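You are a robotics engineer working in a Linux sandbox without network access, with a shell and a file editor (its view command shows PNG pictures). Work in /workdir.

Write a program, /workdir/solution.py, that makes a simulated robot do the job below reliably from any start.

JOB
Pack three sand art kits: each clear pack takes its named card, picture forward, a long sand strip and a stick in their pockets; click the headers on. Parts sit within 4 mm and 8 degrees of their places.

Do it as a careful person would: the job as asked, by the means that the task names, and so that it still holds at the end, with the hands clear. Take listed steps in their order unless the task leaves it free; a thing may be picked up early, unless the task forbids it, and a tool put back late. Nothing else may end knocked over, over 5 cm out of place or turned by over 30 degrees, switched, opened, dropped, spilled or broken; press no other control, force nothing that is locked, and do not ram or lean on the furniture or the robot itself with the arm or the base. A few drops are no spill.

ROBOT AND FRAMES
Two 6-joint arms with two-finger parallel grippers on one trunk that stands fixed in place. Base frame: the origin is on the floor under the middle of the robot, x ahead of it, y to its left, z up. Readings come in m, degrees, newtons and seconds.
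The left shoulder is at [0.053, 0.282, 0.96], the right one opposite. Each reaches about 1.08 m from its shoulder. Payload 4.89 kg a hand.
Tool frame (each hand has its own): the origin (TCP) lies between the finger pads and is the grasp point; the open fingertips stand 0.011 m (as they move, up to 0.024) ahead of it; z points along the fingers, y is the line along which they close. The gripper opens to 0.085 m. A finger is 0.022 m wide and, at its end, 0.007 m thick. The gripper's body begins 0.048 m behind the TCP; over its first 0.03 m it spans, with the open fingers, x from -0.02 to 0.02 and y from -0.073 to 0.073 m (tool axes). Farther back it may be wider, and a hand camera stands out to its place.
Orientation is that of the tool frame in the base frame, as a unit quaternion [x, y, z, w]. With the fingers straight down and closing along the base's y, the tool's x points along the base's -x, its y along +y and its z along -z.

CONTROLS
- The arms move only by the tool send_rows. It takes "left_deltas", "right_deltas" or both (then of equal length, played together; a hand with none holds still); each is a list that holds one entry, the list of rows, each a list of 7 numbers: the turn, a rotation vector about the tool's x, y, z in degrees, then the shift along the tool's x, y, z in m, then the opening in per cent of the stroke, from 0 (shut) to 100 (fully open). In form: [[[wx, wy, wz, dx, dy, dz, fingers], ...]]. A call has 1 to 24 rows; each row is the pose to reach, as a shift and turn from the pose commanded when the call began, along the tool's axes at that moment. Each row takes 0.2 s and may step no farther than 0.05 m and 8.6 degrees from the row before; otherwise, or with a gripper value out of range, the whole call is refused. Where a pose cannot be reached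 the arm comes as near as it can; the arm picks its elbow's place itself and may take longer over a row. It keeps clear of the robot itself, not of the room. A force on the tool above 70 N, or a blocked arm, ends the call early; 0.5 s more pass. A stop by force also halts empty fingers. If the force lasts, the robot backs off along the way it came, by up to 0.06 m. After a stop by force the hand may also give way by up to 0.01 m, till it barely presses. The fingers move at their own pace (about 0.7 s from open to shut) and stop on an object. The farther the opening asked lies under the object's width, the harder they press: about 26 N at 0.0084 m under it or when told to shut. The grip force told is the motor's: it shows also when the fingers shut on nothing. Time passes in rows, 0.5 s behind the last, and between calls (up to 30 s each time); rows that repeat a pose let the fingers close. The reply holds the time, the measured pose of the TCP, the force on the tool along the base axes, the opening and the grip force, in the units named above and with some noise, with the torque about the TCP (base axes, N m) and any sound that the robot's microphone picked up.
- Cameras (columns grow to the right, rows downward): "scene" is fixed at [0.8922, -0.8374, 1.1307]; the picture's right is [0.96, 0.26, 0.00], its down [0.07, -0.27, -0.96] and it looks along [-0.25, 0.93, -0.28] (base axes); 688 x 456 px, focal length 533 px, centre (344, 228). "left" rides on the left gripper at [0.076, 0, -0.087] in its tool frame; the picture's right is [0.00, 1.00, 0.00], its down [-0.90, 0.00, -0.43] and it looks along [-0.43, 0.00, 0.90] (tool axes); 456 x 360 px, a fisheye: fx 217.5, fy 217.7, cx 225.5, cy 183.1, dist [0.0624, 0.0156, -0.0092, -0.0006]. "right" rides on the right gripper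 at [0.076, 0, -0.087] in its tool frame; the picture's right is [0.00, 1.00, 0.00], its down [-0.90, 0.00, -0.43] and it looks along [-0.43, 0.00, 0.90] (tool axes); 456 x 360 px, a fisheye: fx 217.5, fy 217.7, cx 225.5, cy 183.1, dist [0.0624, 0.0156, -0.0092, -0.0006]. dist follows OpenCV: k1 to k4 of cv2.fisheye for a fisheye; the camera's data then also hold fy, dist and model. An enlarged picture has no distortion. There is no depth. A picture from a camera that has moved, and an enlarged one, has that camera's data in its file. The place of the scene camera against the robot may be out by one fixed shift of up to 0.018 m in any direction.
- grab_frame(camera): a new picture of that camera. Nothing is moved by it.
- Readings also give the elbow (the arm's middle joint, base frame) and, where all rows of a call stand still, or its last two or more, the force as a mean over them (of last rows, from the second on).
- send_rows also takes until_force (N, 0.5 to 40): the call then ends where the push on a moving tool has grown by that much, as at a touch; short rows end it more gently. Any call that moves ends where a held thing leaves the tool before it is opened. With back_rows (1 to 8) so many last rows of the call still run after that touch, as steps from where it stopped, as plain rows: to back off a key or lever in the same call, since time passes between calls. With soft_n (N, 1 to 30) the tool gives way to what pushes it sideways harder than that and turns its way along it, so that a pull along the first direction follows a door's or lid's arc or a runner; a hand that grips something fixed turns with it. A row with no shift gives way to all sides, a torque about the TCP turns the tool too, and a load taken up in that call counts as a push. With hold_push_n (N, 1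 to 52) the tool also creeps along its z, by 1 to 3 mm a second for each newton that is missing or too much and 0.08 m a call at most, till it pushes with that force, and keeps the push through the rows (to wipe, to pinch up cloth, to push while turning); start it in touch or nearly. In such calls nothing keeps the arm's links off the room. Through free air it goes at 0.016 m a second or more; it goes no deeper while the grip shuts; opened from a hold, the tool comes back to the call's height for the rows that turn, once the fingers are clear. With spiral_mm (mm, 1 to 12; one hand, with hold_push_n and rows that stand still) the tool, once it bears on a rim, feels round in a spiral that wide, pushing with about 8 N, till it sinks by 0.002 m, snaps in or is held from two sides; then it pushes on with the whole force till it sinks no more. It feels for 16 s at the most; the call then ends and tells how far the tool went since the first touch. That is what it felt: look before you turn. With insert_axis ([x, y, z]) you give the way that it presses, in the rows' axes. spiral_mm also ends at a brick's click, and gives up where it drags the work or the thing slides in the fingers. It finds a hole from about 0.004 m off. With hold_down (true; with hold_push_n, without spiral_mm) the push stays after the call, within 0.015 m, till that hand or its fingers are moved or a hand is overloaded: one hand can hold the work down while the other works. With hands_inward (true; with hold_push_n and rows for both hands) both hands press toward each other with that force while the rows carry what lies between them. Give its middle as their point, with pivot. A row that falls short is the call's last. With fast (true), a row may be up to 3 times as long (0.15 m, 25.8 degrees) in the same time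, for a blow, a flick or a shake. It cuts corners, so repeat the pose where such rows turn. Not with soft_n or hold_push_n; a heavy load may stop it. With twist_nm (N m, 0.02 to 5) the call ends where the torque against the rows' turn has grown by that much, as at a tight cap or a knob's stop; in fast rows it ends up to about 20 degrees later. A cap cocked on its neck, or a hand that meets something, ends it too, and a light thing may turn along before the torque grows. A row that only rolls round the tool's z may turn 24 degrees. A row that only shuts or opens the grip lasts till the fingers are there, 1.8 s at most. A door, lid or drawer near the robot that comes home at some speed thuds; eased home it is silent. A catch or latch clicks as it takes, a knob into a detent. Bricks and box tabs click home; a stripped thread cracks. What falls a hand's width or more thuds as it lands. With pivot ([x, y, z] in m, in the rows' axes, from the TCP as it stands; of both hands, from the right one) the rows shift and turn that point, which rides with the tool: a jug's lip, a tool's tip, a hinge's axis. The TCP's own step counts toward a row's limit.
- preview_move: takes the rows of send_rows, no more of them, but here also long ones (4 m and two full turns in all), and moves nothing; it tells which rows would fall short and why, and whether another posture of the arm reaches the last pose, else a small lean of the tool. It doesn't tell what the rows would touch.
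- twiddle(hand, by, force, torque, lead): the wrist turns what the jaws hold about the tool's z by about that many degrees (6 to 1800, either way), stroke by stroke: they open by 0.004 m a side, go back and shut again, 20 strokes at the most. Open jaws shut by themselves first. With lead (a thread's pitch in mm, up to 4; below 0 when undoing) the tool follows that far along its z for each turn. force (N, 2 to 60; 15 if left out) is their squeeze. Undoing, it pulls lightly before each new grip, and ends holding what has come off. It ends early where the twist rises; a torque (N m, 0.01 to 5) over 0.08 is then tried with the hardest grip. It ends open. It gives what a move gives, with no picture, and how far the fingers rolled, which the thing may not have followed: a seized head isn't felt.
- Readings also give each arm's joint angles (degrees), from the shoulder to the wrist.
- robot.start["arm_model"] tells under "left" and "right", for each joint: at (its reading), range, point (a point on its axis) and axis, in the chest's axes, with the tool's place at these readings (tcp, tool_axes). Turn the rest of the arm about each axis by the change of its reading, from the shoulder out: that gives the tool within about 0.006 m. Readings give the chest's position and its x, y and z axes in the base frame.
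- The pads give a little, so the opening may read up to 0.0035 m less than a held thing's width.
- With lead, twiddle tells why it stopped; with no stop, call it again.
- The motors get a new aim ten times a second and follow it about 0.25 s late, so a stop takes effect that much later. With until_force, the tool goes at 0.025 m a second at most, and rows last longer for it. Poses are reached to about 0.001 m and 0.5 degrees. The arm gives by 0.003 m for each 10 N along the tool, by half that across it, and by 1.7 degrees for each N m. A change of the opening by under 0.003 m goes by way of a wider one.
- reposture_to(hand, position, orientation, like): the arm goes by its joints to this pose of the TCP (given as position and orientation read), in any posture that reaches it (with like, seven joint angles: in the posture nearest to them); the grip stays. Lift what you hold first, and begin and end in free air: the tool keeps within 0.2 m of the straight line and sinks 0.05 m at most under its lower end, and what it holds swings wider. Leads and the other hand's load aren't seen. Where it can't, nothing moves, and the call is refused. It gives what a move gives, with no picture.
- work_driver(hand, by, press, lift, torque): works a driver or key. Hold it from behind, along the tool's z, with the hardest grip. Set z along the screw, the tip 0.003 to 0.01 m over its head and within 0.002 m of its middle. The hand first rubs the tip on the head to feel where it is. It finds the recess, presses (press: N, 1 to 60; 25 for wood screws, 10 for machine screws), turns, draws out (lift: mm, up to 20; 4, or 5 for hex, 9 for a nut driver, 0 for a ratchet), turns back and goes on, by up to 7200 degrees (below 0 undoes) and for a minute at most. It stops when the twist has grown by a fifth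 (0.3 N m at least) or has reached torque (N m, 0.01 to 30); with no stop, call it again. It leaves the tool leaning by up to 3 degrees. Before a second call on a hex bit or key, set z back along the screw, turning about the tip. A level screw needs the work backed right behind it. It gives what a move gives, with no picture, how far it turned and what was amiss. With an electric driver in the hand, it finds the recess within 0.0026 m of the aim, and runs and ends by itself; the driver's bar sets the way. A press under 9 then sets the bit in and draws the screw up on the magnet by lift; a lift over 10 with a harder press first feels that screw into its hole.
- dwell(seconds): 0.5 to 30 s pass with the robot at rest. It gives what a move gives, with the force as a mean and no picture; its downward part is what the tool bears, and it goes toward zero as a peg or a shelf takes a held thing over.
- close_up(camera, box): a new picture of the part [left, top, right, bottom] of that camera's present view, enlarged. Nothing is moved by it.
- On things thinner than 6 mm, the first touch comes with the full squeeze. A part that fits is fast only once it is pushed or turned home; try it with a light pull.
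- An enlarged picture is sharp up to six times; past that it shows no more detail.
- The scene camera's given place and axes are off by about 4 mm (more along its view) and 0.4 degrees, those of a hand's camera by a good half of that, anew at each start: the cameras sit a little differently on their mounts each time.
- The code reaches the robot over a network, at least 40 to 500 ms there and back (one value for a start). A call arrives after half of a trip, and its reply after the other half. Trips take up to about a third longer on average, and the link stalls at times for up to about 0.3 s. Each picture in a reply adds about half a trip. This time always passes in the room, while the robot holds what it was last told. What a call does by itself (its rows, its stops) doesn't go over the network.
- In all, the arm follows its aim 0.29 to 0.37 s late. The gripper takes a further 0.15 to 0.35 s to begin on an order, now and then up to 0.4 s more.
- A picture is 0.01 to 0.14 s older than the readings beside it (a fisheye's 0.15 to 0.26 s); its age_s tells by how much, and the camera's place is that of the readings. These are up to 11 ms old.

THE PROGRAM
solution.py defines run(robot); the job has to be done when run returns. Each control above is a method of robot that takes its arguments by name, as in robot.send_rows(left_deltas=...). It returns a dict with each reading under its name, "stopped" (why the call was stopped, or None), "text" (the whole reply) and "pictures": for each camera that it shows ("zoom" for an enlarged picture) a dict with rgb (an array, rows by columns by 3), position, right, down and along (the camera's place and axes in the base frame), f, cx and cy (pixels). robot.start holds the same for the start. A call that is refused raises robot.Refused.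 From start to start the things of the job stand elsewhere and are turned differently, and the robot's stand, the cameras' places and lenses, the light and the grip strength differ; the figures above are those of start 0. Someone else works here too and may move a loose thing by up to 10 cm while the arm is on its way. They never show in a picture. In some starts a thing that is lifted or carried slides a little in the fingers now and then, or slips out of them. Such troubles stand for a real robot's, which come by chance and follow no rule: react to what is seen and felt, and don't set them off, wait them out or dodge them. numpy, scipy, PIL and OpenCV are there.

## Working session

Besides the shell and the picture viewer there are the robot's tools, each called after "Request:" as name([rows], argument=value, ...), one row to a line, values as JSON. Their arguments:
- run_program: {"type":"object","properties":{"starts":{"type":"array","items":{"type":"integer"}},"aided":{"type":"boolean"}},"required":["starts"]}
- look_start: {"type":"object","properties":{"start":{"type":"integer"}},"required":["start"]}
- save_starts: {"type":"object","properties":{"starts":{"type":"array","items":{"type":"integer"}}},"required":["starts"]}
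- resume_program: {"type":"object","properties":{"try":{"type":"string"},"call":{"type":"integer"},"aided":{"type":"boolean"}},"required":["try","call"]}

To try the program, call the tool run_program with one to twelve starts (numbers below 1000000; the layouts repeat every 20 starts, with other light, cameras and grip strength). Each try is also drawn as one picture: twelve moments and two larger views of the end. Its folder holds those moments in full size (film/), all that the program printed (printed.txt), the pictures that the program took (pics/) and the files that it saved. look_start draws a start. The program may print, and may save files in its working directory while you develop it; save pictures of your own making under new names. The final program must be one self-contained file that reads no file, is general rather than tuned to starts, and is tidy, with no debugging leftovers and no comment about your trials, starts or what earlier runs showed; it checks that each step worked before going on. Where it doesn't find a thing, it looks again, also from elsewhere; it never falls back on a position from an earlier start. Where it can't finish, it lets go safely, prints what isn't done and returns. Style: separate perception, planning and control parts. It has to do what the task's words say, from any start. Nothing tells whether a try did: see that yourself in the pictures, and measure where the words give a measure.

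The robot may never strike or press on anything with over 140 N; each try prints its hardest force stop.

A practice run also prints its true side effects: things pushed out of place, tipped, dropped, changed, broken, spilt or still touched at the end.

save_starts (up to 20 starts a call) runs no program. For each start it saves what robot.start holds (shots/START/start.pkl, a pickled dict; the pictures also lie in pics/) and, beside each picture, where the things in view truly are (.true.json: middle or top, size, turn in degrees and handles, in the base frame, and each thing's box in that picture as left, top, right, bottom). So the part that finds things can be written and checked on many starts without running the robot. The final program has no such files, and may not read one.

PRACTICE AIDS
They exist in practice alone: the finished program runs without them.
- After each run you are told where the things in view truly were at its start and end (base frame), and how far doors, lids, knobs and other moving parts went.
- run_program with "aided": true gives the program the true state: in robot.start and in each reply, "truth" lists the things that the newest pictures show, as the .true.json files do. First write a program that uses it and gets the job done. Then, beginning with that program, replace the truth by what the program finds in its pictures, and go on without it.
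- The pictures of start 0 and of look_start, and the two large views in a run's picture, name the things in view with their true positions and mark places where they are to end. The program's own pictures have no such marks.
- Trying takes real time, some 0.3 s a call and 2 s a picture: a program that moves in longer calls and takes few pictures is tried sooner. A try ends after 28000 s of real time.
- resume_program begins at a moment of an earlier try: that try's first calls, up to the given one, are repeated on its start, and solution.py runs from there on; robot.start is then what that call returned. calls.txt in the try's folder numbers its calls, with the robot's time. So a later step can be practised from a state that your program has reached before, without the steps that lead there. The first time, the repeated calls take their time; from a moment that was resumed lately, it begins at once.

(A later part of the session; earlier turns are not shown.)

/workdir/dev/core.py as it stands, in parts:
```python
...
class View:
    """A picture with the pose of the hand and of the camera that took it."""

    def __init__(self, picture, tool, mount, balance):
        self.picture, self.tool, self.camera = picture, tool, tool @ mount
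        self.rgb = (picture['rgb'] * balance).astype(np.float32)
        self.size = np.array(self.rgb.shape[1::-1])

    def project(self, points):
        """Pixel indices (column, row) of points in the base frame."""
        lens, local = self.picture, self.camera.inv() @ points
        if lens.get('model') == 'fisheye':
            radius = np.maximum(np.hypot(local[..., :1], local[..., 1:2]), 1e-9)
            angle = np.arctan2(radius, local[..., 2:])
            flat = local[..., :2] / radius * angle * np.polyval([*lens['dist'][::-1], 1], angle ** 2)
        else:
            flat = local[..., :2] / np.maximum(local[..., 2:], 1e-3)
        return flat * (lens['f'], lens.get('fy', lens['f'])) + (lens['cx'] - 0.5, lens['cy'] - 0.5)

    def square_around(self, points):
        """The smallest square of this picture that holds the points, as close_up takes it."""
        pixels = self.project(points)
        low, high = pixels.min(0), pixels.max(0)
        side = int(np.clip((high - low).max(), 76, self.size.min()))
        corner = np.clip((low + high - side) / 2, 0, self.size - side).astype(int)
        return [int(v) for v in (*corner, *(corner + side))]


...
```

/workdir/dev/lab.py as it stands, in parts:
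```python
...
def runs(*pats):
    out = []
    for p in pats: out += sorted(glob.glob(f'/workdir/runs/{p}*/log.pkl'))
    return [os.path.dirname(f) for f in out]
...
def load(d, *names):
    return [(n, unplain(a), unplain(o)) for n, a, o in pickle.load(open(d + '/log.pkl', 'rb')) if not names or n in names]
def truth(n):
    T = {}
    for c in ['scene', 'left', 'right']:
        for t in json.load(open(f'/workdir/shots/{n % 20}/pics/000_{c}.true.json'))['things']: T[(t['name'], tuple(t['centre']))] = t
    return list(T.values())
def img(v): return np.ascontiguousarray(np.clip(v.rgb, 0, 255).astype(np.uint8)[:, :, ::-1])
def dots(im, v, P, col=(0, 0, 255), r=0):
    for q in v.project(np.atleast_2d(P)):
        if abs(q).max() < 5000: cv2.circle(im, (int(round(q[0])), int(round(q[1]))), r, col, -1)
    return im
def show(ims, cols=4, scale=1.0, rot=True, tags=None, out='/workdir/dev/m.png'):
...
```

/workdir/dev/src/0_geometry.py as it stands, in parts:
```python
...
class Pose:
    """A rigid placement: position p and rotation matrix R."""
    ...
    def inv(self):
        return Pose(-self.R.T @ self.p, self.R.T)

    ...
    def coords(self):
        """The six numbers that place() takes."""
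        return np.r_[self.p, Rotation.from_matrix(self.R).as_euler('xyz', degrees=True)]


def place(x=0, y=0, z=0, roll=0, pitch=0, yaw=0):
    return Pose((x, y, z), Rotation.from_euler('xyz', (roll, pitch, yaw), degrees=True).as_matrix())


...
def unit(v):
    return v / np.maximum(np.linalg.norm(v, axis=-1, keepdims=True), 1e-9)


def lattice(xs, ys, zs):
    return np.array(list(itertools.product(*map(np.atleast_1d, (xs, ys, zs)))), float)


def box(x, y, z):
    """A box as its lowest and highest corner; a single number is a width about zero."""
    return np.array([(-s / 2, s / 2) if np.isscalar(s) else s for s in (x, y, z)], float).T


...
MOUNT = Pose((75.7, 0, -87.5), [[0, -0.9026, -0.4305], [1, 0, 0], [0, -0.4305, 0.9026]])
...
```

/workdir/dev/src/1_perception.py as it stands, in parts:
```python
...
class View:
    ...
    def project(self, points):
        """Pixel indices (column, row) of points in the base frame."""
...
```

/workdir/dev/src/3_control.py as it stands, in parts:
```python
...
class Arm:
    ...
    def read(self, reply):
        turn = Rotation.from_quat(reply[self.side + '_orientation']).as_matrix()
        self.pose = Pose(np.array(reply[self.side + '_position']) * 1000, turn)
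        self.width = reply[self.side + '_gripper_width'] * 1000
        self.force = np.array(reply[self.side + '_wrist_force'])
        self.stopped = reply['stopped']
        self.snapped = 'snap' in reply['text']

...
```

Request:
run_program(starts=[3,7,13,16], aided=true)

```text
start 3: the program ran to its end; ended at 36 s after 26 calls; force stops 0; side effects: none; picture: runs/012_start3/film.png
truly, at the start (base frame, m): fish card middle [0.659, 0.27, 0.824], turned -90.0 degrees; car card middle [0.715, 0.192, 0.824], turned -90.0 degrees; deer card middle [0.603, 0.348, 0.824], turned -90.0 degrees; long sand strip middle [0.602, -0.245, 0.798], turned -90.0 degrees; long bamboo stick middle [0.604, -0.289, 0.809], turned -90.0 degrees; long sand strip middle [0.662, -0.245, 0.798], turned -90.0 degrees; long bamboo stick middle [0.664, -0.289, 0.809], turned -90.0 degrees; long sand strip middle [0.722, -0.245, 0.798], turned -90.0 degrees; long bamboo stick middle [0.724, -0.289, 0.809], turned -90.0 degrees; red header middle [0.796, -0.26, 0.781], turned 87.0 degrees; red header middle [0.653, -0.442, 0.781], turned 102.0 degrees; red header middle [0.781, -0.374, 0.781], turned 91.0 degrees; clear triple pack middle [0.656, -0.035, 0.829], turned -90.0 degrees; green mat middle [0.898, -0.364, 0.761]; small usb plug middle [0.746, -0.073, 0.763], turned -30.0 degrees
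truly, at the end (base frame, m): fish card middle [0.659, 0.27, 0.824], turned -90.0 degrees; car card middle [0.715, 0.192, 0.824], turned -90.0 degrees; deer card middle [0.603, 0.348, 0.824], turned -90.0 degrees; long sand strip middle [0.602, -0.245, 0.798], turned -90.0 degrees; long bamboo stick middle [0.604, -0.289, 0.809], turned -90.0 degrees; long sand strip middle [0.662, -0.245, 0.798], turned -90.0 degrees; long bamboo stick middle [0.664, -0.289, 0.809], turned -90.0 degrees; long sand strip middle [0.722, -0.245, 0.798], turned -90.0 degrees; long bamboo stick middle [0.724, -0.289, 0.809], turned -90.0 degrees; red header middle [0.796, -0.26, 0.781], turned 87.0 degrees; red header middle [0.653, -0.442, 0.781], turned 102.0 degrees; red header middle [0.781, -0.374, 0.781], turned 91.0 degrees; green mat middle [0.898, -0.364, 0.761]; small usb plug middle [0.746, -0.073, 0.763], turned -30.0 degrees; clear triple pack middle [0.656, -0.035, 0.829], turned -90.0 degrees; usb lead middle [0.853, -0.017, 0.762]
True True True True True True True True True True True True True

start 7: the program ran to its end; ended at 38 s after 26 calls; force stops 0; side effects: none; picture: runs/012_start7/film.png
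truly, at the start (base frame, m): fish card middle [0.809, 0.37, 0.824], turned -90.0 degrees; car card middle [0.865, 0.292, 0.824], turned -90.0 degrees; deer card middle [0.753, 0.448, 0.824], turned -90.0 degrees; long sand strip middle [0.752, -0.145, 0.798], turned -90.0 degrees; long bamboo stick middle [0.754, -0.189, 0.809], turned -90.0 degrees; long sand strip middle [0.812, -0.145, 0.798], turned -90.0 degrees; long bamboo stick middle [0.814, -0.189, 0.809], turned -90.0 degrees; long sand strip middle [0.872, -0.145, 0.798], turned -90.0 degrees; long bamboo stick middle [0.874, -0.189, 0.809], turned -90.0 degrees; red header middle [0.727, -0.031, 0.781], turned 120.0 degrees; red header middle [0.803, -0.428, 0.781], turned -66.0 degrees; red header middle [0.909, -0.305, 0.781], turned 120.0 degrees; clear triple pack middle [0.806, 0.065, 0.829], turned -90.0 degrees
truly, at the end (base frame, m): fish card middle [0.809, 0.37, 0.824], turned -90.0 degrees; car card middle [0.865, 0.292, 0.824], turned -90.0 degrees; deer card middle [0.753, 0.448, 0.824], turned -90.0 degrees; long sand strip middle [0.752, -0.145, 0.798], turned -90.0 degrees; long bamboo stick middle [0.754, -0.189, 0.809], turned -90.0 degrees; long sand strip middle [0.812, -0.145, 0.798], turned -90.0 degrees; long bamboo stick middle [0.814, -0.189, 0.809], turned -90.0 degrees; long sand strip middle [0.872, -0.145, 0.798], turned -90.0 degrees; long bamboo stick middle [0.874, -0.189, 0.809], turned -90.0 degrees; red header middle [0.727, -0.031, 0.781], turned 120.0 degrees; red header middle [0.803, -0.428, 0.781], turned -66.0 degrees; red header middle [0.909, -0.305, 0.781], turned 120.0 degrees; green mat middle [1.048, -0.264, 0.761]; clear triple pack middle [0.806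, 0.065, 0.829], turned -90.0 degrees; small usb plug middle [0.896, 0.027, 0.763], turned -30.0 degrees
True True True True True True True True True True True True True

start 13: the program ran to its end; ended at 34 s after 26 calls; force stops 0; side effects: none; picture: runs/012_start13/film.png
truly, at the start (base frame, m): fish card middle [0.759, 0.22, 0.824], turned -90.0 degrees; car card middle [0.815, 0.142, 0.824], turned -90.0 degrees; deer card middle [0.703, 0.298, 0.824], turned -90.0 degrees; long sand strip middle [0.702, -0.295, 0.798], turned -90.0 degrees; long bamboo stick middle [0.704, -0.339, 0.809], turned -90.0 degrees; long sand strip middle [0.762, -0.295, 0.798], turned -90.0 degrees; long bamboo stick middle [0.764, -0.339, 0.809], turned -90.0 degrees; long sand strip middle [0.822, -0.295, 0.798], turned -90.0 degrees; long bamboo stick middle [0.824, -0.339, 0.809], turned -90.0 degrees; red header middle [0.695, -0.432, 0.781], turned -89.0 degrees; red header middle [0.763, -0.432, 0.781], turned -87.0 degrees; red header middle [0.848, -0.474, 0.781], turned 66.0 degrees; clear triple pack middle [0.756, -0.085, 0.829], turned -90.0 degrees
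truly, at the end (base frame, m): fish card middle [0.759, 0.22, 0.824], turned -90.0 degrees; car card middle [0.815, 0.142, 0.824], turned -90.0 degrees; deer card middle [0.703, 0.298, 0.824], turned -90.0 degrees; long sand strip middle [0.702, -0.295, 0.798], turned -90.0 degrees; long bamboo stick middle [0.704, -0.339, 0.809], turned -90.0 degrees; long sand strip middle [0.762, -0.295, 0.798], turned -90.0 degrees; long bamboo stick middle [0.764, -0.339, 0.809], turned -90.0 degrees; long sand strip middle [0.822, -0.295, 0.798], turned -90.0 degrees; long bamboo stick middle [0.824, -0.339, 0.809], turned -90.0 degrees; red header middle [0.695, -0.432, 0.781], turned -89.0 degrees; red header middle [0.763, -0.432, 0.781], turned -87.0 degrees; red header middle [0.848, -0.474, 0.781], turned 66.0 degrees; green mat middle [0.998, -0.414, 0.761]; clear triple pack middle [0.756, -0.085, 0.829], turned -90.0 degrees; small usb plug middle [0.846, -0.123, 0.763], turned -30.0 degrees
True True True True True True True True True True True True True

start 16: the program ran to its end; ended at 33 s after 26 calls; force stops 0; side effects: none; picture: runs/012_start16/film.png
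truly, at the start (base frame, m): fish card middle [0.859, 0.32, 0.824], turned -90.0 degrees; car card middle [0.915, 0.242, 0.824], turned -90.0 degrees; deer card middle [0.803, 0.398, 0.824], turned -90.0 degrees; long sand strip middle [0.802, -0.195, 0.798], turned -90.0 degrees; long bamboo stick middle [0.804, -0.239, 0.809], turned -90.0 degrees; long sand strip middle [0.862, -0.195, 0.798], turned -90.0 degrees; long bamboo stick middle [0.864, -0.239, 0.809], turned -90.0 degrees; long sand strip middle [0.922, -0.195, 0.798], turned -90.0 degrees; long bamboo stick middle [0.924, -0.239, 0.809], turned -90.0 degrees; red header middle [0.922, -0.413, 0.781], turned 95.0 degrees; red header middle [0.849, -0.407, 0.781], turned -87.0 degrees; red header middle [0.791, -0.369, 0.781], turned -108.0 degrees
truly, at the end (base frame, m): fish card middle [0.859, 0.32, 0.824], turned -90.0 degrees; car card middle [0.915, 0.242, 0.824], turned -90.0 degrees; deer card middle [0.803, 0.398, 0.824], turned -90.0 degrees; long sand strip middle [0.802, -0.195, 0.798], turned -90.0 degrees; long bamboo stick middle [0.804, -0.239, 0.809], turned -90.0 degrees; long sand strip middle [0.862, -0.195, 0.798], turned -90.0 degrees; long bamboo stick middle [0.864, -0.239, 0.809], turned -90.0 degrees; long sand strip middle [0.922, -0.195, 0.798], turned -90.0 degrees; long bamboo stick middle [0.924, -0.239, 0.809], turned -90.0 degrees; red header middle [0.922, -0.413, 0.781], turned 95.0 degrees; red header middle [0.849, -0.407, 0.781], turned -87.0 degrees; red header middle [0.791, -0.369, 0.781], turned -108.0 degrees; clear triple pack middle [0.856, 0.015, 0.829], turned -90.0 degrees; green mat middle [1.098, -0.314, 0.761]
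True True True True True True True True True True True True True
```

```bash
cd /workdir; python3 - <<'E'
exec(open('dev/lab.py').read())
ims=[];tags=[]
for d in runs('012_start7','012_start13'):
    for n,a,o in load(d):
        if n!='truth' and not (n=='header' and tags[-1]=='header') and not (n in('fingers','stand') and a[0]=='left'): ims.append(a[1]); tags.append(n)
show(ims,5,0.68,tags=tags)
E
```

```text
(no output)
```

View /workdir/dev/m.png

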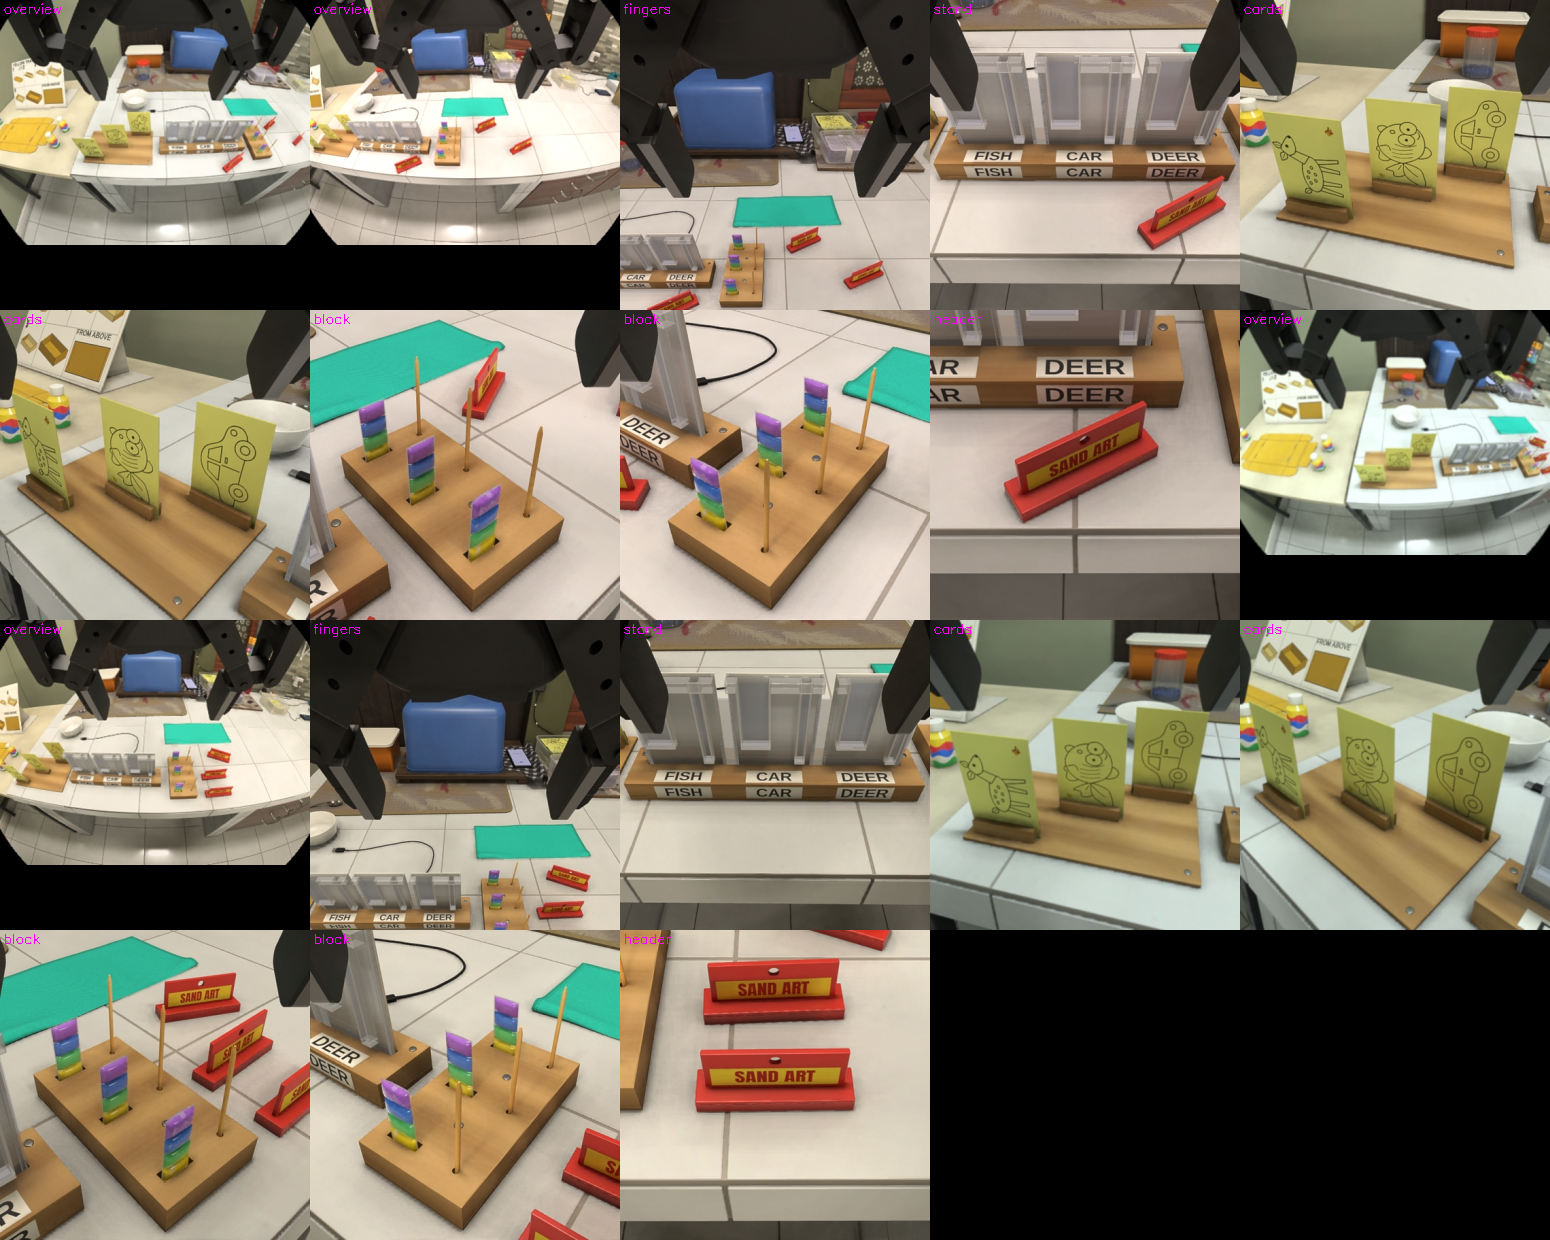

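```bash
cd /workdir; cat > /tmp/col.py <<'E'
exec(open('dev/lab.py').read())
def wb(rgb):
    px=rgb.reshape(-1,3).astype(float); hi,lo=px.max(1),px.min(1)
    px=px[(lo>90)&(hi<245)]; g=np.ones(3)
    for s in (0.25,0.12,0.08,0.08):
        q=px*g; k=(q.max(1)-q.min(1))/q.max(1)<s
        m=np.median(np.log(px[k]/px[k][:,1:2]),0); g=np.exp(-m)
    return g
def hsv(v,P,g):
    q=v.project(np.array(P,float)).round().astype(int); q=q[(q>=0).all(1)&(q<v.size).all(1)]
    if not len(q): return '--'
    c=np.median(v.rgb[q[:,1],q[:,0]],0)*g
    h=cv2.cvtColor(np.float32([[c/255]]),cv2.COLOR_RGB2HSV)[0,0]; return '%3.0f/%.2f/%.2f'%tuple(h)
for d in runs('012'):
    L=load(d); T=[a[0] for n,a,o in L if n=='truth'][0]
    get=lambda n:[np.array(x['centre'])*1000 for x in T if n in x['name']]
    G={a[0]:wb(a[1].rgb) for n,a,o in L if n=='overview'}
    print(d[-7:],G)
    st=get('fish card')[0]+(-3,-305,-37)
    for n,a,o in L:
        if n=='truth' or n=='fingers': continue
        v=a[1]; g=G[a[0]]; s=''
        if n in('overview','cards'): s+=' card '+' '.join(hsv(v,c+lattice(-2,(-30,30),(50,20,-20)),g) for c in get(' card'))
        if n in('overview','stand'): s+=' wood '+hsv(v,st+lattice(-17,(-48,48,140,-140),0),g)+' '+hsv(v,st+lattice(-29,(-48,48,140,-140),-13),g)+' label '+hsv(v,st+lattice(-17,(-25,25),0),g)
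        if n=='block' or n=='overview' and a[0]=='right':
            s+=' strip '+' '.join(hsv(v,np.concatenate([c+lattice(-3,(-4,4),z) for c in get('sand strip')]),g) for z in (27,13,0,-10))
        if n=='block': s+=' stick '+hsv(v,np.concatenate([c+lattice(1,-1,(20,25,30)) for c in get('stick')]),g)
        if n=='header' or n=='overview' and a[0]=='right':
            H=[place(*(np.array(x['centre'])*1000),yaw=x['turn_deg'] if 'turn_deg' in x else [v_ for k_,v_ in x.items() if 'turn' in k_][0]) for x in T if 'header' in x['name']]
            s+=' hdr '+' '.join(hsv(v,np.concatenate([h@lattice((-25,25),y,z) for h in H]),g) for y,z in (((-8,8),-11),(0,17),(0,-2)))
        print('  ',n[:5],a[0][0],s)
E
python3 /tmp/col.py
```

```text
start13 {'left': array([1.05, 1.  , 1.06]), 'right': array([0.95, 1.  , 1.11])}
   overv l  card  55/0.50/0.77  55/0.48/0.78  59/0.43/0.80 wood  34/0.42/0.78  32/0.47/0.55 label  27/0.11/0.89Traceback (most recent call last):
  File "/tmp/col.py", line 29, in <module>
    H=[place(*(np.array(x['centre'])*1000),yaw=x['turn_deg'] if 'turn_deg' in x else [v_ for k_,v_ in x.items() if 'turn' in k_][0]) for x in T if 'header' in x['name']]
                                                                                     ~~~~~~~~~~~~~~~~~~~~~~~~~~~~~~~~~~~~~~~~~~~^^^
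IndexError: list index out of range
```

```bash
cd /workdir; python3 -c "
exec(open('dev/lab.py').read())
for t in truth(0):
    if t['name'] in ('red header','fish card','long sand strip','long bamboo stick','clear triple pack'): print(t)
" | awk '!s[$2$3$4]++'; sed -i "s/yaw=x\['turn_deg'\] if .* for x in T if/yaw=x['yaw_deg']) for x in T if/" /tmp/col.py; python3 /tmp/col.py
```

```text
{'name': 'fish card', 'centre': [0.759, 0.42, 0.824], 'size': [0.077, 0.001, 0.118], 'yaw': -90.0, 'tilt': 3, 'foot_top_z': [0.765, 0.883], 'box': [414, 213, 460, 245]}
{'name': 'long sand strip', 'centre': [0.702, -0.095, 0.798], 'size': [0.023, 0.006, 0.068], 'yaw': -90.0, 'tilt': 0, 'foot_top_z': [0.764, 0.832], 'box': [264, 208, 279, 223]}
{'name': 'long bamboo stick', 'centre': [0.704, -0.139, 0.809], 'size': [0.003, 0.003, 0.09], 'yaw': -90.0, 'tilt': 3, 'foot_top_z': [0.764, 0.854]}
{'name': 'red header', 'centre': [0.881, -0.175, 0.781], 'size': [0.091, 0.024, 0.042], 'yaw': -116.0, 'tilt': 0, 'foot_top_z': [0.76, 0.802], 'box': [214, 253, 248, 277]}
{'name': 'clear triple pack', 'centre': [0.756, 0.115, 0.829], 'size': [0.28, 0.018, 0.126], 'yaw': -90.0, 'tilt': 2, 'foot_top_z': [0.766, 0.892], 'box': [294, 220, 418, 264]}
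start13 {'left': array([1.05, 1.  , 1.06]), 'right': array([0.95, 1.  , 1.11])}
   overv l  card  55/0.50/0.77  55/0.48/0.78  59/0.43/0.80 wood  34/0.42/0.78  32/0.47/0.55 label  27/0.11/0.89Traceback (most recent call last):
  File "/tmp/col.py", line 29, in <module>
    H=[place(*(np.array(x['centre'])*1000),yaw=x['yaw_deg']) for x in T if 'header' in x['name']]
                                               ~^^^^^^^^^^^
KeyError: 'yaw_deg'
```

```bash
cd /workdir; sed -i "s/yaw_deg/yaw/" /tmp/col.py; python3 /tmp/col.py
```

```text
start13 {'left': array([1.05, 1.  , 1.06]), 'right': array([0.95, 1.  , 1.11])}
   overv l  card  55/0.50/0.77  55/0.48/0.78  59/0.43/0.80 wood  34/0.42/0.78  32/0.47/0.55 label  27/0.11/0.89
   overv r  card  52/0.48/0.70  54/0.47/0.64  54/0.44/0.73 wood  34/0.45/0.70  33/0.51/0.43 label  23/0.03/0.94 strip 276/0.44/0.67 218/0.47/0.61  97/0.43/0.55  49/0.62/0.62 hdr  12/0.72/0.72   4/0.69/0.73  39/0.70/0.75
   stand r  wood  33/0.48/0.57  33/0.52/0.34 label  39/0.05/0.74
   stand l  wood  32/0.44/0.55  34/0.49/0.36 label  36/0.03/0.68
   cards l  card  58/0.49/0.60  54/0.54/0.58  59/0.46/0.61
   cards l  card  56/0.51/0.61  54/0.54/0.58  60/0.45/0.58
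   block r  strip 276/0.50/0.57 224/0.57/0.57 122/0.41/0.52  54/0.59/0.68 stick  35/0.41/0.54
   block r  strip 277/0.45/0.69 222/0.55/0.72 118/0.41/0.63  51/0.74/0.73 stick  36/0.59/0.76
   heade r  hdr  12/0.77/0.69   3/0.75/0.64  45/0.80/0.64
   heade r  hdr   8/0.75/0.70   2/0.65/0.83  44/0.79/0.67
   heade r  hdr   6/0.74/0.70   2/0.70/0.63  42/0.75/0.68
start16 {'left': array([1.07, 1.  , 1.02]), 'right': array([1.03, 1.  , 1.04])}
   overv l  card  55/0.47/0.83  54/0.47/0.86  57/0.44/0.82 wood  32/0.41/0.84  32/0.44/0.54 label 349/0.06/1.06
   overv r  card  49/0.43/0.78  54/0.30/0.77  58/0.41/0.68 wood  33/0.44/0.74  33/0.45/0.50 label  13/0.04/1.00 strip 264/0.43/0.63 205/0.40/0.57  91/0.43/0.56  48/0.59/0.60 hdr  17/0.71/0.74   4/0.67/0.71  41/0.69/0.78
   stand r  wood  34/0.46/0.68  34/0.48/0.37 label  18/0.02/0.92
   stand l  wood  32/0.44/0.66  32/0.48/0.42 label  34/0.04/0.86
   cards l  card  55/0.49/0.79  55/0.49/0.77  60/0.41/0.77
   cards l  card  58/0.45/0.82  56/0.49/0.77  60/0.42/0.77
   block r  strip 283/0.42/0.63 218/0.46/0.63 103/0.45/0.61  47/0.78/0.58 stick  35/0.55/0.77
   block r  strip 277/0.42/0.66 222/0.47/0.69 100/0.44/0.62  51/0.73/0.65 stick  38/0.55/0.74
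   heade r  hdr  25/0.70/0.93   2/0.72/0.91  44/0.76/0.85
   heade r  hdr  19/0.74/0.78   2/0.71/0.75  45/0.76/0.74
   heade r  hdr  11/0.77/0.70   2/0.71/0.64  47/0.77/0.65
_start3 {'left': array([1.03, 1.  , 1.  ]), 'right': array([1.1 , 1.  , 0.99])}
   overv l  card  56/0.48/0.67  55/0.50/0.68  58/0.44/0.58 wood  33/0.44/0.68  33/0.43/0.47 label  29/0.06/0.93
   overv r  card  49/0.52/0.63  53/0.43/0.60  47/0.46/0.57 wood  33/0.45/0.62  33/0.52/0.42 label  33/0.06/0.82 strip 276/0.44/0.58 227/0.42/0.49 143/0.32/0.46  65/0.52/0.47 hdr   8/0.72/0.58   3/0.64/0.64  25/0.70/0.60
   stand r  wood  32/0.48/0.52  35/0.51/0.35 label  38/0.06/0.69
   stand l  wood  32/0.49/0.58  34/0.51/0.40 label  39/0.06/0.81
   cards l  card  56/0.49/0.61  55/0.52/0.60  58/0.47/0.55
   cards l  card  56/0.50/0.51  56/0.52/0.52  61/0.42/0.45
   block r  strip 274/0.49/0.46 226/0.53/0.47 114/0.44/0.43  50/0.75/0.50 stick  34/0.44/0.65
   block r  strip 280/0.42/0.49 221/0.53/0.54 111/0.45/0.49  50/0.77/0.56 stick  39/0.64/0.61
   heade r  hdr  38/0.75/0.70   3/0.71/0.60  46/0.77/0.66
   heade r  hdr   6/0.76/0.63   2/0.70/0.57  49/0.76/0.60
   heade r  hdr  44/0.74/0.71   3/0.71/0.64  47/0.76/0.69
_start7 {'left': array([0.98, 1.  , 1.08]), 'right': array([0.93, 1.  , 1.09])}
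   overv l  card  56/0.48/0.77  56/0.49/0.77  58/0.43/0.69 wood  34/0.44/0.77  30/0.53/0.51 label  38/0.03/0.98
   overv r  card  55/0.44/0.81  56/0.31/0.83  60/0.41/0.77 wood  34/0.45/0.80  31/0.51/0.54 label  60/0.03/0.93 strip 279/0.39/0.77 231/0.43/0.71 124/0.31/0.65  59/0.54/0.64 hdr  12/0.74/0.74 358/0.28/0.93  29/0.69/0.79
   stand r  wood  32/0.46/0.60  31/0.52/0.40 label  37/0.03/0.77
   stand l  wood  32/0.45/0.61  31/0.50/0.44 label  38/0.04/0.76
   cards l  card  57/0.48/0.73  56/0.48/0.72  60/0.45/0.65
   cards l  card  58/0.49/0.70  57/0.48/0.67  60/0.43/0.61
   block r  strip 275/0.50/0.55 223/0.55/0.57 114/0.43/0.47  50/0.72/0.55 stick  34/0.55/0.56
   block r  strip 276/0.47/0.63 225/0.54/0.66 116/0.41/0.59  51/0.71/0.68 stick  40/0.57/0.67
   heade r  hdr  10/0.69/0.54   1/0.62/0.76  35/0.86/0.39
   heade r  hdr  27/0.73/0.69   2/0.70/0.78  49/0.75/0.73
   heade r  hdr   7/0.74/0.66   3/0.74/0.78  42/0.84/0.59
```

```bash
cd /workdir; cat >> dev/src/0_geometry.py <<'E'


def ramp(value, zero, one):
    return np.clip((value - zero) / (one - zero), 0, 1)


def hues(centre, spread, least, most=1.0):
    """A colour test that gives 0 to 1 from hue (degrees), saturation and value."""
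    def test(hue, saturation, value):
        off = np.abs((hue - centre + 180) % 360 - 180)
        return (ramp(off, spread + 7, spread) * ramp(saturation, least - 0.12, least)
                * ramp(saturation, most + 0.12, most) * ramp(value, 0.06, 0.12))
    return test


def either(*tests):
    return lambda *hsv: np.max([test(*hsv) for test in tests], axis=0)


def other_than(test):
    return lambda *hsv: 1 - test(*hsv)


def dark(hue, saturation, value):
    return ramp(value, 0.5, 0.35)


WOOD = hues(33, 8, 0.36, 0.62)
BAMBOO = hues(36, 7, 0.38, 0.68)
LIME = hues(59, 9, 0.38, 0.62)
RED = hues(2, 10, 0.55)
HEADER_COLOURS = either(RED, hues(28, 24, 0.68))
PURPLE, BLUE, GREEN = hues(277, 22, 0.3), hues(222, 18, 0.35), hues(120, 28, 0.3)
YELLOW, PINK = hues(51, 7, 0.58), hues(353, 12, 0.4)
SAND_COLOURS = either(PURPLE, BLUE, GREEN, YELLOW, PINK)
NOT_WOOD = other_than(WOOD)


@dataclass(frozen=True, eq=False)
class Kind:
    """A sort of part. Its frame lies in the middle of its foot: x through it, y along it, z up."""
    name: str
    boxes: tuple        # its shape
    colour: object
    probes: tuple       # (colour test, weight, points) that mark it out in a picture
    foot: float         # height of its foot over the counter while it waits
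    bite: float         # how far below its top the fingertips hold it
    pocket: tuple       # where its foot ends up, in the frame of a pack

    @property
    def height(self):
        return max(b[1, 2] for b in self.boxes)

    @property
    def thickness(self):
        return np.ptp(self.boxes[-1][:, 0])


CARD = Kind('card', (box(1, 77, (0, 118)),), LIME,
            ((LIME, 1.0, lattice(-5, (-33, -18, 18, 33), 112)),
             (LIME, 1.0, lattice(-3, (-33, 33), (35, 60, 85))),
             (LIME, -0.5, lattice(-4, (-45, 45), (50, 75, 100))),
             (LIME, -0.5, lattice(-6, (-25, 0, 25), 126))),
            foot=5, bite=20, pocket=(5.4, 0, -121))
STRIP = Kind('strip', (box(4, 21.5, (0, 68)),), SAND_COLOURS,
             ((PURPLE, 0.8, lattice(0, (0, -6, 6), 61)),
              (BLUE, 0.7, lattice(0, (0, -6, 6), 47.5)),
              (GREEN, 0.5, lattice(0, (0, -6, 6), 34)),
              (SAND_COLOURS, -0.6, lattice(0, (-17, 17), (47, 61)))),
             foot=4, bite=18, pocket=(-2.7, 18.9, -71))
STICK = Kind('stick', (box(2.7, 2.7, (0, 90)),), BAMBOO,
             ((BAMBOO, 2.0, lattice(0, 0, (80, 72, 76, 84))),
              (BAMBOO, -1.2, lattice(0, (-6, 6), (72, 78, 84))),
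              (BAMBOO, -0.6, lattice(0, 0, (95, 99)))),
             foot=4, bite=20, pocket=(-2.7, -26.8, -93))
HEADER = Kind('header', (box(24, 91, (0, 10)), box(3, 80, (10, 42))), HEADER_COLOURS,
              ((RED, 1.0, lattice(0, (18, -18, -35, 35), 38)),
               (HEADER_COLOURS, 1.0, lattice((-9, 9), (-40, -20, 0, 20, 40), 6)),
               (HEADER_COLOURS, -0.5, lattice(0, (-54, 54), (0, 40))),
               (HEADER_COLOURS, -0.5, lattice((-21, 21), (-38, 0, 38), 0))),
              foot=0, bite=21, pocket=(0, 0, -8))

# The stand. Its frame lies on its top face, under the middle pack; x points away from the labels.
PITCH = 97.0
PACK_OFFSETS = (PITCH, 0.0, -PITCH)
STAND_HEIGHT = 27.0
LABELS = tuple(b + (0, y, 0) for y in PACK_OFFSETS
               for b in (box((-26.2, -8.2), 60, 0), box((-28.9, -28.9), 60, (-21.8, -3.8))))
BETWEEN_LABELS = (48, -48, 40, -40, 57, -57, 138, -138, 152, -152)
ON_LABELS = [y + dy for y in PACK_OFFSETS for dy in (-23, 0, 23)]
STAND_PROBES = ((WOOD, 1.0, lattice(-17, BETWEEN_LABELS, 0)),
                (WOOD, 1.0, lattice(-29, BETWEEN_LABELS, -13)),
                (WOOD, -1.0, lattice(-17, ON_LABELS, 0)),
                (WOOD, -1.0, lattice(-29, ON_LABELS, -13)))
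E
cat > dev/src/1_perception.py <<'E'


# ======================================================================================
# Perception
# ======================================================================================


class View:
    """A picture with the pose of the hand and of the camera that took it."""

    def __init__(self, picture, tool, mount, balance):
        self.picture, self.tool, self.camera = picture, tool, tool @ mount
        self.rgb = (picture['rgb'] * balance).astype(np.float32)
        self.size = np.array(self.rgb.shape[1::-1])
        self.maps = {}

    def project(self, points):
        """Pixel indices (column, row) of points in the base frame."""
        lens, local = self.picture, self.camera.inv() @ points
        if lens.get('model') == 'fisheye':
            radius = np.maximum(np.hypot(local[..., :1], local[..., 1:2]), 1e-9)
            angle = np.arctan2(radius, local[..., 2:])
            flat = local[..., :2] / radius * angle * np.polyval([*lens['dist'][::-1], 1], angle ** 2)
        else:
            flat = local[..., :2] / np.maximum(local[..., 2:], 1e-3)
        return flat * (lens['f'], lens.get('fy', lens['f'])) + (lens['cx'] - 0.5, lens['cy'] - 0.5)

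    def square_around(self, points):
        """The smallest square of this picture that holds the points, as close_up takes it."""
        pixels = self.project(points)
        low, high = pixels.min(0), pixels.max(0)
        side = int(np.clip((high - low).max(), 76, self.size.min()))
        corner = np.clip((low + high - side) / 2, 0, self.size - side).astype(int)
        return [int(v) for v in (*corner, *(corner + side))]

    def holds(self, pixels):
        return ((pixels > 2) & (pixels < self.size - 3)).all(-1)

    def colour_map(self, test):
        if test not in self.maps:
            hsv = cv2.cvtColor(cv2.GaussianBlur(self.rgb / 255, (0, 0), 0.6), cv2.COLOR_RGB2HSV)
            self.maps[test] = test(*cv2.split(hsv)).astype(np.float32)
        return self.maps[test]

    def share(self, test, points):
        """How well each of the points passes a colour test."""
        pixels = self.project(points)
        columns, rows = np.moveaxis(np.clip(pixels.round(), 0, self.size - 1).astype(int), -1, 0)
        return self.colour_map(test)[rows, columns] * self.holds(pixels)


def sample(image, pixels):
    return cv2.remap(image, pixels.astype(np.float32), None, cv2.INTER_LINEAR, borderMode=cv2.BORDER_REPLICATE)


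def white_balance(view):
    """Gains that make the grey and white parts of a wide picture neutral."""
    pixels = view.picture['rgb'].reshape(-1, 3).astype(float)
    pixels = pixels[(pixels.min(1) > 70) & (pixels.max(1) < 245)]
    gains = np.ones(3)
    for limit in (0.25, 0.12, 0.08, 0.08):
        balanced = pixels * gains
        grey = pixels[np.ptp(balanced, axis=1) < limit * balanced.max(1)]
        if len(grey) > 500:
            gains = np.median(grey[:, 1:2] / grey, axis=0)
    return gains


def scan(views, probes, spots, yaws, least, apart):
    """Rough poses, best first, at which a pattern of colour probes fits the views."""
    test, _, points = probes[0]
    found = []
    for yaw in yaws:
        turn = place(yaw=yaw)
        likely = spots[np.mean([v.share(test, spots + turn @ points[0]) for v in views], axis=0) > 0.3]
        score = sum(weight * view.share(colour, likely[:, None] + turn @ offsets).mean(1)
                    for view in views for colour, weight, offsets in probes) / (2 * len(views))
        found += [(s - 1e-4 * abs(yaw), Pose(p, turn.R)) for s, p in zip(score[score > least], likely[score > least])]
    best = []
    for _, pose in sorted(found, key=lambda item: -item[0]):
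        if all(np.linalg.norm(pose.p - other.p) > apart for other in best):
            best.append(pose)
    return best


def outline(boxes, eye, spacing):
    """Points on the silhouettes of boxes as seen from the eye, with their along and outward directions."""
    rows, axes = [], np.eye(3)
    for corners, along, (i, j) in itertools.product(boxes, range(3), lattice((0, 1), (0, 1), 0)[:, :2].astype(int)):
        a, b = (along + 1) % 3, (along + 2) % 3
        out_a, out_b = (2 * i - 1) * axes[a], (2 * j - 1) * axes[b]
        base = corners[i, a] * axes[a] + corners[j, b] * axes[b]
        if ((eye - base) @ out_a > 0) != ((eye - base) @ out_b > 0):
            low, high = corners[:, along]
            count = int(np.ceil((high - low) / spacing))
            rows += [(base + (low + (k + 0.5) / count * (high - low)) * axes[along], axes[along], out_a + out_b)
                     for k in range(count)]
    return np.array(rows).transpose(1, 0, 2)


STEP = 0.5      # pixels between the samples of an edge profile


def edge_profiles(view, boxes, pose, colour, keep, span):
    """Edge strength across a model's outline, and how far the outline moves with each coordinate."""
    eye = pose.inv() @ view.camera.p
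    points, along, outward = outline(boxes, eye, 5 * np.linalg.norm(eye) / view.picture['f'])
    used = view.holds(view.project(pose @ points)) & (keep(points) if keep else True)
    points, along, outward = points[used], along[used], outward[used]
    pixels = view.project(pose @ points)
    tangent = unit(view.project(pose @ (points + 0.1 * along)) - pixels)
    normal = tangent[:, ::-1] * (1, -1)
    normal *= np.sign(np.sum(normal * (view.project(pose @ (points + 0.1 * outward)) - pixels), 1, keepdims=True))
    motion = np.stack([np.sum(normal * (view.project(pose @ place(*nudge) @ points) - pixels), 1) / 0.01
                       for nudge in 0.01 * np.eye(6)], 1)
    if not len(points):
        return np.zeros((0, 2 * span + 1)), np.zeros((0, 2 * span + 1)), motion
    across = pixels[:, None] + STEP * np.arange(-span, span + 1)[:, None] * normal[:, None]
    normal, tangent = normal[:, None], tangent[:, None]
    step = np.linalg.norm(sum(sample(view.rgb, across + normal + k * tangent) - sample(view.rgb, across - normal + k * tangent)
                              for k in (-1.5, 0, 1.5)), axis=-1) / 3
    merit = np.ones_like(step)
    if colour:
        tint = view.colour_map(colour)
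        merit = sample(tint, across - 2.2 * normal) * (1 - 0.75 * sample(tint, across + 2.2 * normal))
    return step, merit, motion


def search_edges(step, merit, motion, spans):
    """The change of pose within the spans that lays the most outline on edges."""
    strength = (merit * step / (step + 25)).astype(np.float32)
    rows, middle = np.arange(len(strength)), strength.shape[1] // 2
    cloud = np.random.default_rng(0).uniform(-1, 1, (3000, 6)) * spans
    cloud[0], best = 0, np.zeros(6)
    for scale in (1, 0.45, 0.2, 0.08):
        trials = np.clip(best + scale * cloud, -spans, spans)
        blur = max(0.6, 0.12 * scale * np.linalg.norm(motion * spans, axis=1).mean()) / STEP
        smooth = cv2.GaussianBlur(strength, (2 * int(3 * blur) + 1, 1), blur)
        columns = np.clip((trials @ motion.T / STEP).round().astype(int) + middle, 0, 2 * middle)
        best = trials[np.argmax(smooth[rows, columns].sum(1))]
    return best


def nearest_edges(step, merit):
    """For each profile the offset in pixels of the edge near its middle, and how much that edge counts."""
    rows, middle = np.arange(len(step)), step.shape[1] // 2
    offsets = STEP * np.arange(-middle, middle + 1)
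    peak = (step >= np.roll(step, 1, 1)) & (step > np.roll(step, -1, 1))
    peak[:, [0, 1, -2, -1]] = False
    worth = peak * merit * step / (step + 25)
    column = np.clip(np.argmax(worth * np.exp(-offsets ** 2 / 12), 1), 2, 2 * middle - 2)
    before, top, after = (step[rows, column + k] for k in (-2, 0, 2))
    bend = np.minimum(before - 2 * top + after, -1e-3)
    return offsets[column] + STEP * np.clip((before - after) / bend, -1, 1), worth[rows, column]


def fit(views, boxes, guess, spans, colour=None, keep=None):
    """Lay the outline of a model on the edges in the views.

    spans tells how far each coordinate of the guess may be off, in the guess's own frame; keep picks
    the outline points that are in sight. Gives the pose and the share of the outline that lies on edges.
    """
    spans, change = np.array(spans, float), np.zeros(6)
    for reach in (1, 0.3, 0, 0, 0):
        pose = guess @ place(*change)
        span = 9
        if reach:
            motion = np.concatenate([edge_profiles(v, boxes, pose, None, keep, 1)[2] for v in views])
            span += int(min(np.max(np.abs(motion) @ spans, initial=0) * reach, 150) / STEP)
        step, merit, motion = map(np.concatenate, zip(*(edge_profiles(v, boxes, pose, colour, keep, span) for v in views)))
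        if len(step) < 8:
            return guess, 0.0
        if reach:
            change += search_edges(step, merit, motion, spans * reach)
            continue
        offsets, worth = nearest_edges(step, merit)
        scaled, update = motion * spans, np.zeros(6)
        for _ in range(4):
            weights = worth / (1 + (offsets - scaled @ update) ** 2)
            update = np.linalg.solve(scaled.T * weights @ scaled + 6 * np.eye(6),
                                     scaled.T * weights @ offsets - 6 * change / np.maximum(spans, 1e-9))
        change += update * spans
    return guess @ place(*change), float(np.mean((worth > 0.15) & (np.abs(offsets - scaled @ update) < 1.6)))
E
cat > /tmp/t1.py <<'E'
exec(open('dev/lab.py').read())
import time
def rebalance(v,g): return View(v.picture,v.tool,MOUNT,g)
for d in runs('012'):
    L=load(d); T=[a[0] for n,a,o in L if n=='truth'][0]
    get=lambda n:[np.array(x['centre'])*1000 for x in T if n in x['name']]
    G={a[0]:white_balance(a[1]) for n,a,o in L if n=='overview'}
    V={}
    for n,a,o in L:
        if n!='truth': V.setdefault(n,[]).append(rebalance(a[1],G[a[0]]))
    st=get('fish card')[0]+(-3,-305,-37)
    t=time.time()
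    area=lambda z,s:lattice(np.arange(500,1120,s),np.arange(-680,680,s),z)
    print(d[-7:])
    for v in ([V['overview'][0]],[V['overview'][1]],V['overview']):
        S=scan(v,STAND_PROBES,area(np.arange(727,850,10),6),range(-20,21,5),0.45,150)
        print(' stand',[ (s.coords()-np.r_[st,0,0,0])[[0,1,2,5]] for s in S],round(time.time()-t,1))
    for v in V['stand']:
        p,q=fit([v],LABELS,S[0],(14,8,14,0,0,4),NOT_WOOD); print('   fit',p.coords()-np.r_[st,0,0,0],round(q,2))
    for kind,v,yaws,nm in ((CARD,0,(-15,0,15),' card'),(STRIP,1,(0,),'strip'),(HEADER,1,range(-90,90,10),'header')):
        t=time.time()
        S=scan([V['overview'][v]],kind.probes,area(760+kind.foot,4),yaws,0.45,40)
        def err(s):
            c=min(get(nm),key=lambda c:np.linalg.norm(c[:2]-s.p[:2])); return np.r_[s.p[:2]-c[:2],s.coords()[5]].round()
        print(' ',kind.name,[err(s) for s in S],round(time.time()-t,1))
    print('   yaws',[x['yaw'] for x in T if 'header' in x['name']])
E
python3 /tmp/t1.py | sed 's/array//g'
```

```text
start13
 stand [([-4., 11., 10.,  0.]), ([  2., 209.,  50., -10.]), ([  26., -133.,  -40.,    0.])] 3.5
 stand [([ 2., -1.,  0.,  0.]), ([ 44., 137., -60.,  10.]), ([   2., -193.,   40.,   10.])] 6.3
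 stand [([ 2., -1.,  0.,  0.]), ([   2., -193.,    0.,    0.]), ([ 14., 191.,   0.,  -5.])] 12.4
   fit [ 0.03 -1.02 -1.52  0.    0.    0.04] 1.0
   fit [-2.91  2.23 -1.22  0.    0.   -0.01] 1.0
  card [([-3., -2.,  0.]), ([-7.,  4.,  0.]), ([-3.,  2.,  0.]), ([-47.,  16.,  15.]), ([  5., -52.,  15.]), ([-15.,  48.,  15.]), ([-15.,  46.,  15.])] 0.2
  strip [([-2., -1.,  0.]), ([-2., -1.,  0.]), ([-2., -1.,  0.])] 0.1
  header [([ 1., -4.,  0.]), ([-3.,  4.,  0.]), ([ -4.,   2., -20.]), ([ 17.,  36., -70.]), ([ 33., -20., -70.])] 0.4
   yaws [-89.0, -87.0, 66.0]
start16
 stand [([ 16.,  -5., -10.,   0.]), ([-14., 205.,  60.,  -5.]), ([  58., -143.,  -60.,  -10.])] 3.1
 stand [([ 4., -5.,  0.,  0.]), ([ -26., -203.,   30.,   -5.]), ([ 46., 133., -60.,   5.])] 5.4
 stand [([ 10.,   1., -10.,   0.]), ([  10., -197.,  -10.,    0.])] 10.2
   fit [ 3.32 -0.42 -0.67  0.    0.    0.2 ] 1.0
   fit [-3.23  3.57  1.78  0.    0.    0.27] 1.0
  card [([-3.,  2.,  0.]), ([-3.,  4.,  0.]), ([ -3.,   2., -15.]), ([ -3., -40.,   0.]), ([  1., -46.,   0.]), ([-7., 52.,  0.]), ([-3., 46.,  0.]), ([-43.,  -8., -15.]), ([-39., -18., -15.])] 0.2
  strip [([ 2., -1.,  0.]), ([ 2., -1.,  0.]), ([ 2., -1.,  0.])] 0.2
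  header [([  1.,   1., -20.]), ([3., 3., 0.]), ([-2.,  1., 10.])] 0.4
   yaws [95.0, -87.0, -108.0]
_start3
 stand [([  6.,  -9., -10.,   0.]), ([ 24., 201.,  40., -10.]), ([  30., -153.,  -60.,  -10.])] 2.3
 stand [([0., 3., 0., 0.]), ([  30., -195.,   20.,   10.]), ([ 18., 141., -60.,   0.])] 4.9
 stand [([ 6., -3.,  0.,  0.]), ([  -6., -189.,   10.,   -5.])] 10.2
   fit [-3.24 -0.97  3.03  0.    0.    0.04] 1.0
   fit [ 1.19 -1.61  0.46  0.    0.   -0.52] 1.0
  card [([ 5., -2.,  0.]), ([1., 0., 0.]), ([5., 0., 0.])] 0.2
  strip [([-2., -3.,  0.]), ([-2., -3.,  0.]), ([-2., -3.,  0.])] 0.1
  header [([-1., -2., 10.]), ([-1., -2.,  0.]), ([-4., -4.,  0.]), ([-24., -52., -40.]), ([  7., -42.,  10.]), ([-17.,  38.,   0.])] 0.3
   yaws [87.0, 102.0, 91.0]
_start7
 stand [([  6.,  -7., -10.,   0.]), ([ -6., 191.,  50.,  -5.]), ([  54., -145.,  -60.,   -5.])] 3.2
 stand [([ 0., -7.,  0.,  0.]), ([ -12., -205.,   10.,    0.]), ([ 36., 137., -50.,   0.])] 6.2
 stand [([ 0., -7.,  0.,  0.]), ([   6., -199.,  -10.,    0.])] 10.8
   fit [-0.12 -1.63 -1.97  0.    0.   -0.05] 1.0
   fit [-3.34 -1.72  0.61  0.    0.    0.25] 1.0
  card [([-5., -6.,  0.]), ([-5., -4.,  0.]), ([-5., -8.,  0.]), ([ -1., -46.,   0.]), ([ -1., -56.,  15.]), ([-13.,  38.,  15.]), ([-9., 48.,  0.])] 0.2
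  strip [([-4., -3.,  0.]), ([-4., -3.,  0.]), ([-4., -3.,  0.])] 0.2
  header [([-3., -5., 30.]), ([-5., -3., 30.]), ([ 1., -4., 30.]), ([-23.,  36.,  30.])] 0.5
   yaws [120.0, -66.0, 120.0]
```

```bash
cd /workdir; cat > /tmp/t2.py <<'E'
exec(open('dev/lab.py').read())
ims=[]
for d in runs('012_start3','012_start16'):
    for n,a,o in load(d,'fingers'):
        v=a[1]; w=a[2]
        pads=(box(22,(w/2,w/2+7),(-26,11)),box(22,(-w/2-7,-w/2),(-26,11)))
        p,q=fit([v],pads,v.tool,(5,5,5,0,0,0),dark)
        print(d[-7:],a[0],w,(v.tool.inv()@p).p,q)
        im=img(v); im=np.uint8(255*(im/255.)**0.6)
        dots(im,v,p@outline(pads,p.inv()@v.camera.p,2)[0])
        c=v.project(v.tool@np.array([[0,47,2],[0,-47,2]])).astype(int)
        for x,y in c: ims.append(np.ascontiguousarray(np.pad(im,((60,60),(60,60),(0,0)))[y:y+120,x:x+120]))
show(ims,4,3)
E
python3 /tmp/t2.py
```

```text
_start3 left 85.3 [-0.58 -2.35 -0.45] 0.6547619047619048
_start3 right 85.1 [ 2.56 -1.19 -4.22] 0.622093023255814
start16 left 85.2 [ 3.94  3.34 -3.63] 0.6545454545454545
start16 right 84.9 [-2.06  0.22  0.77] 0.4125
```

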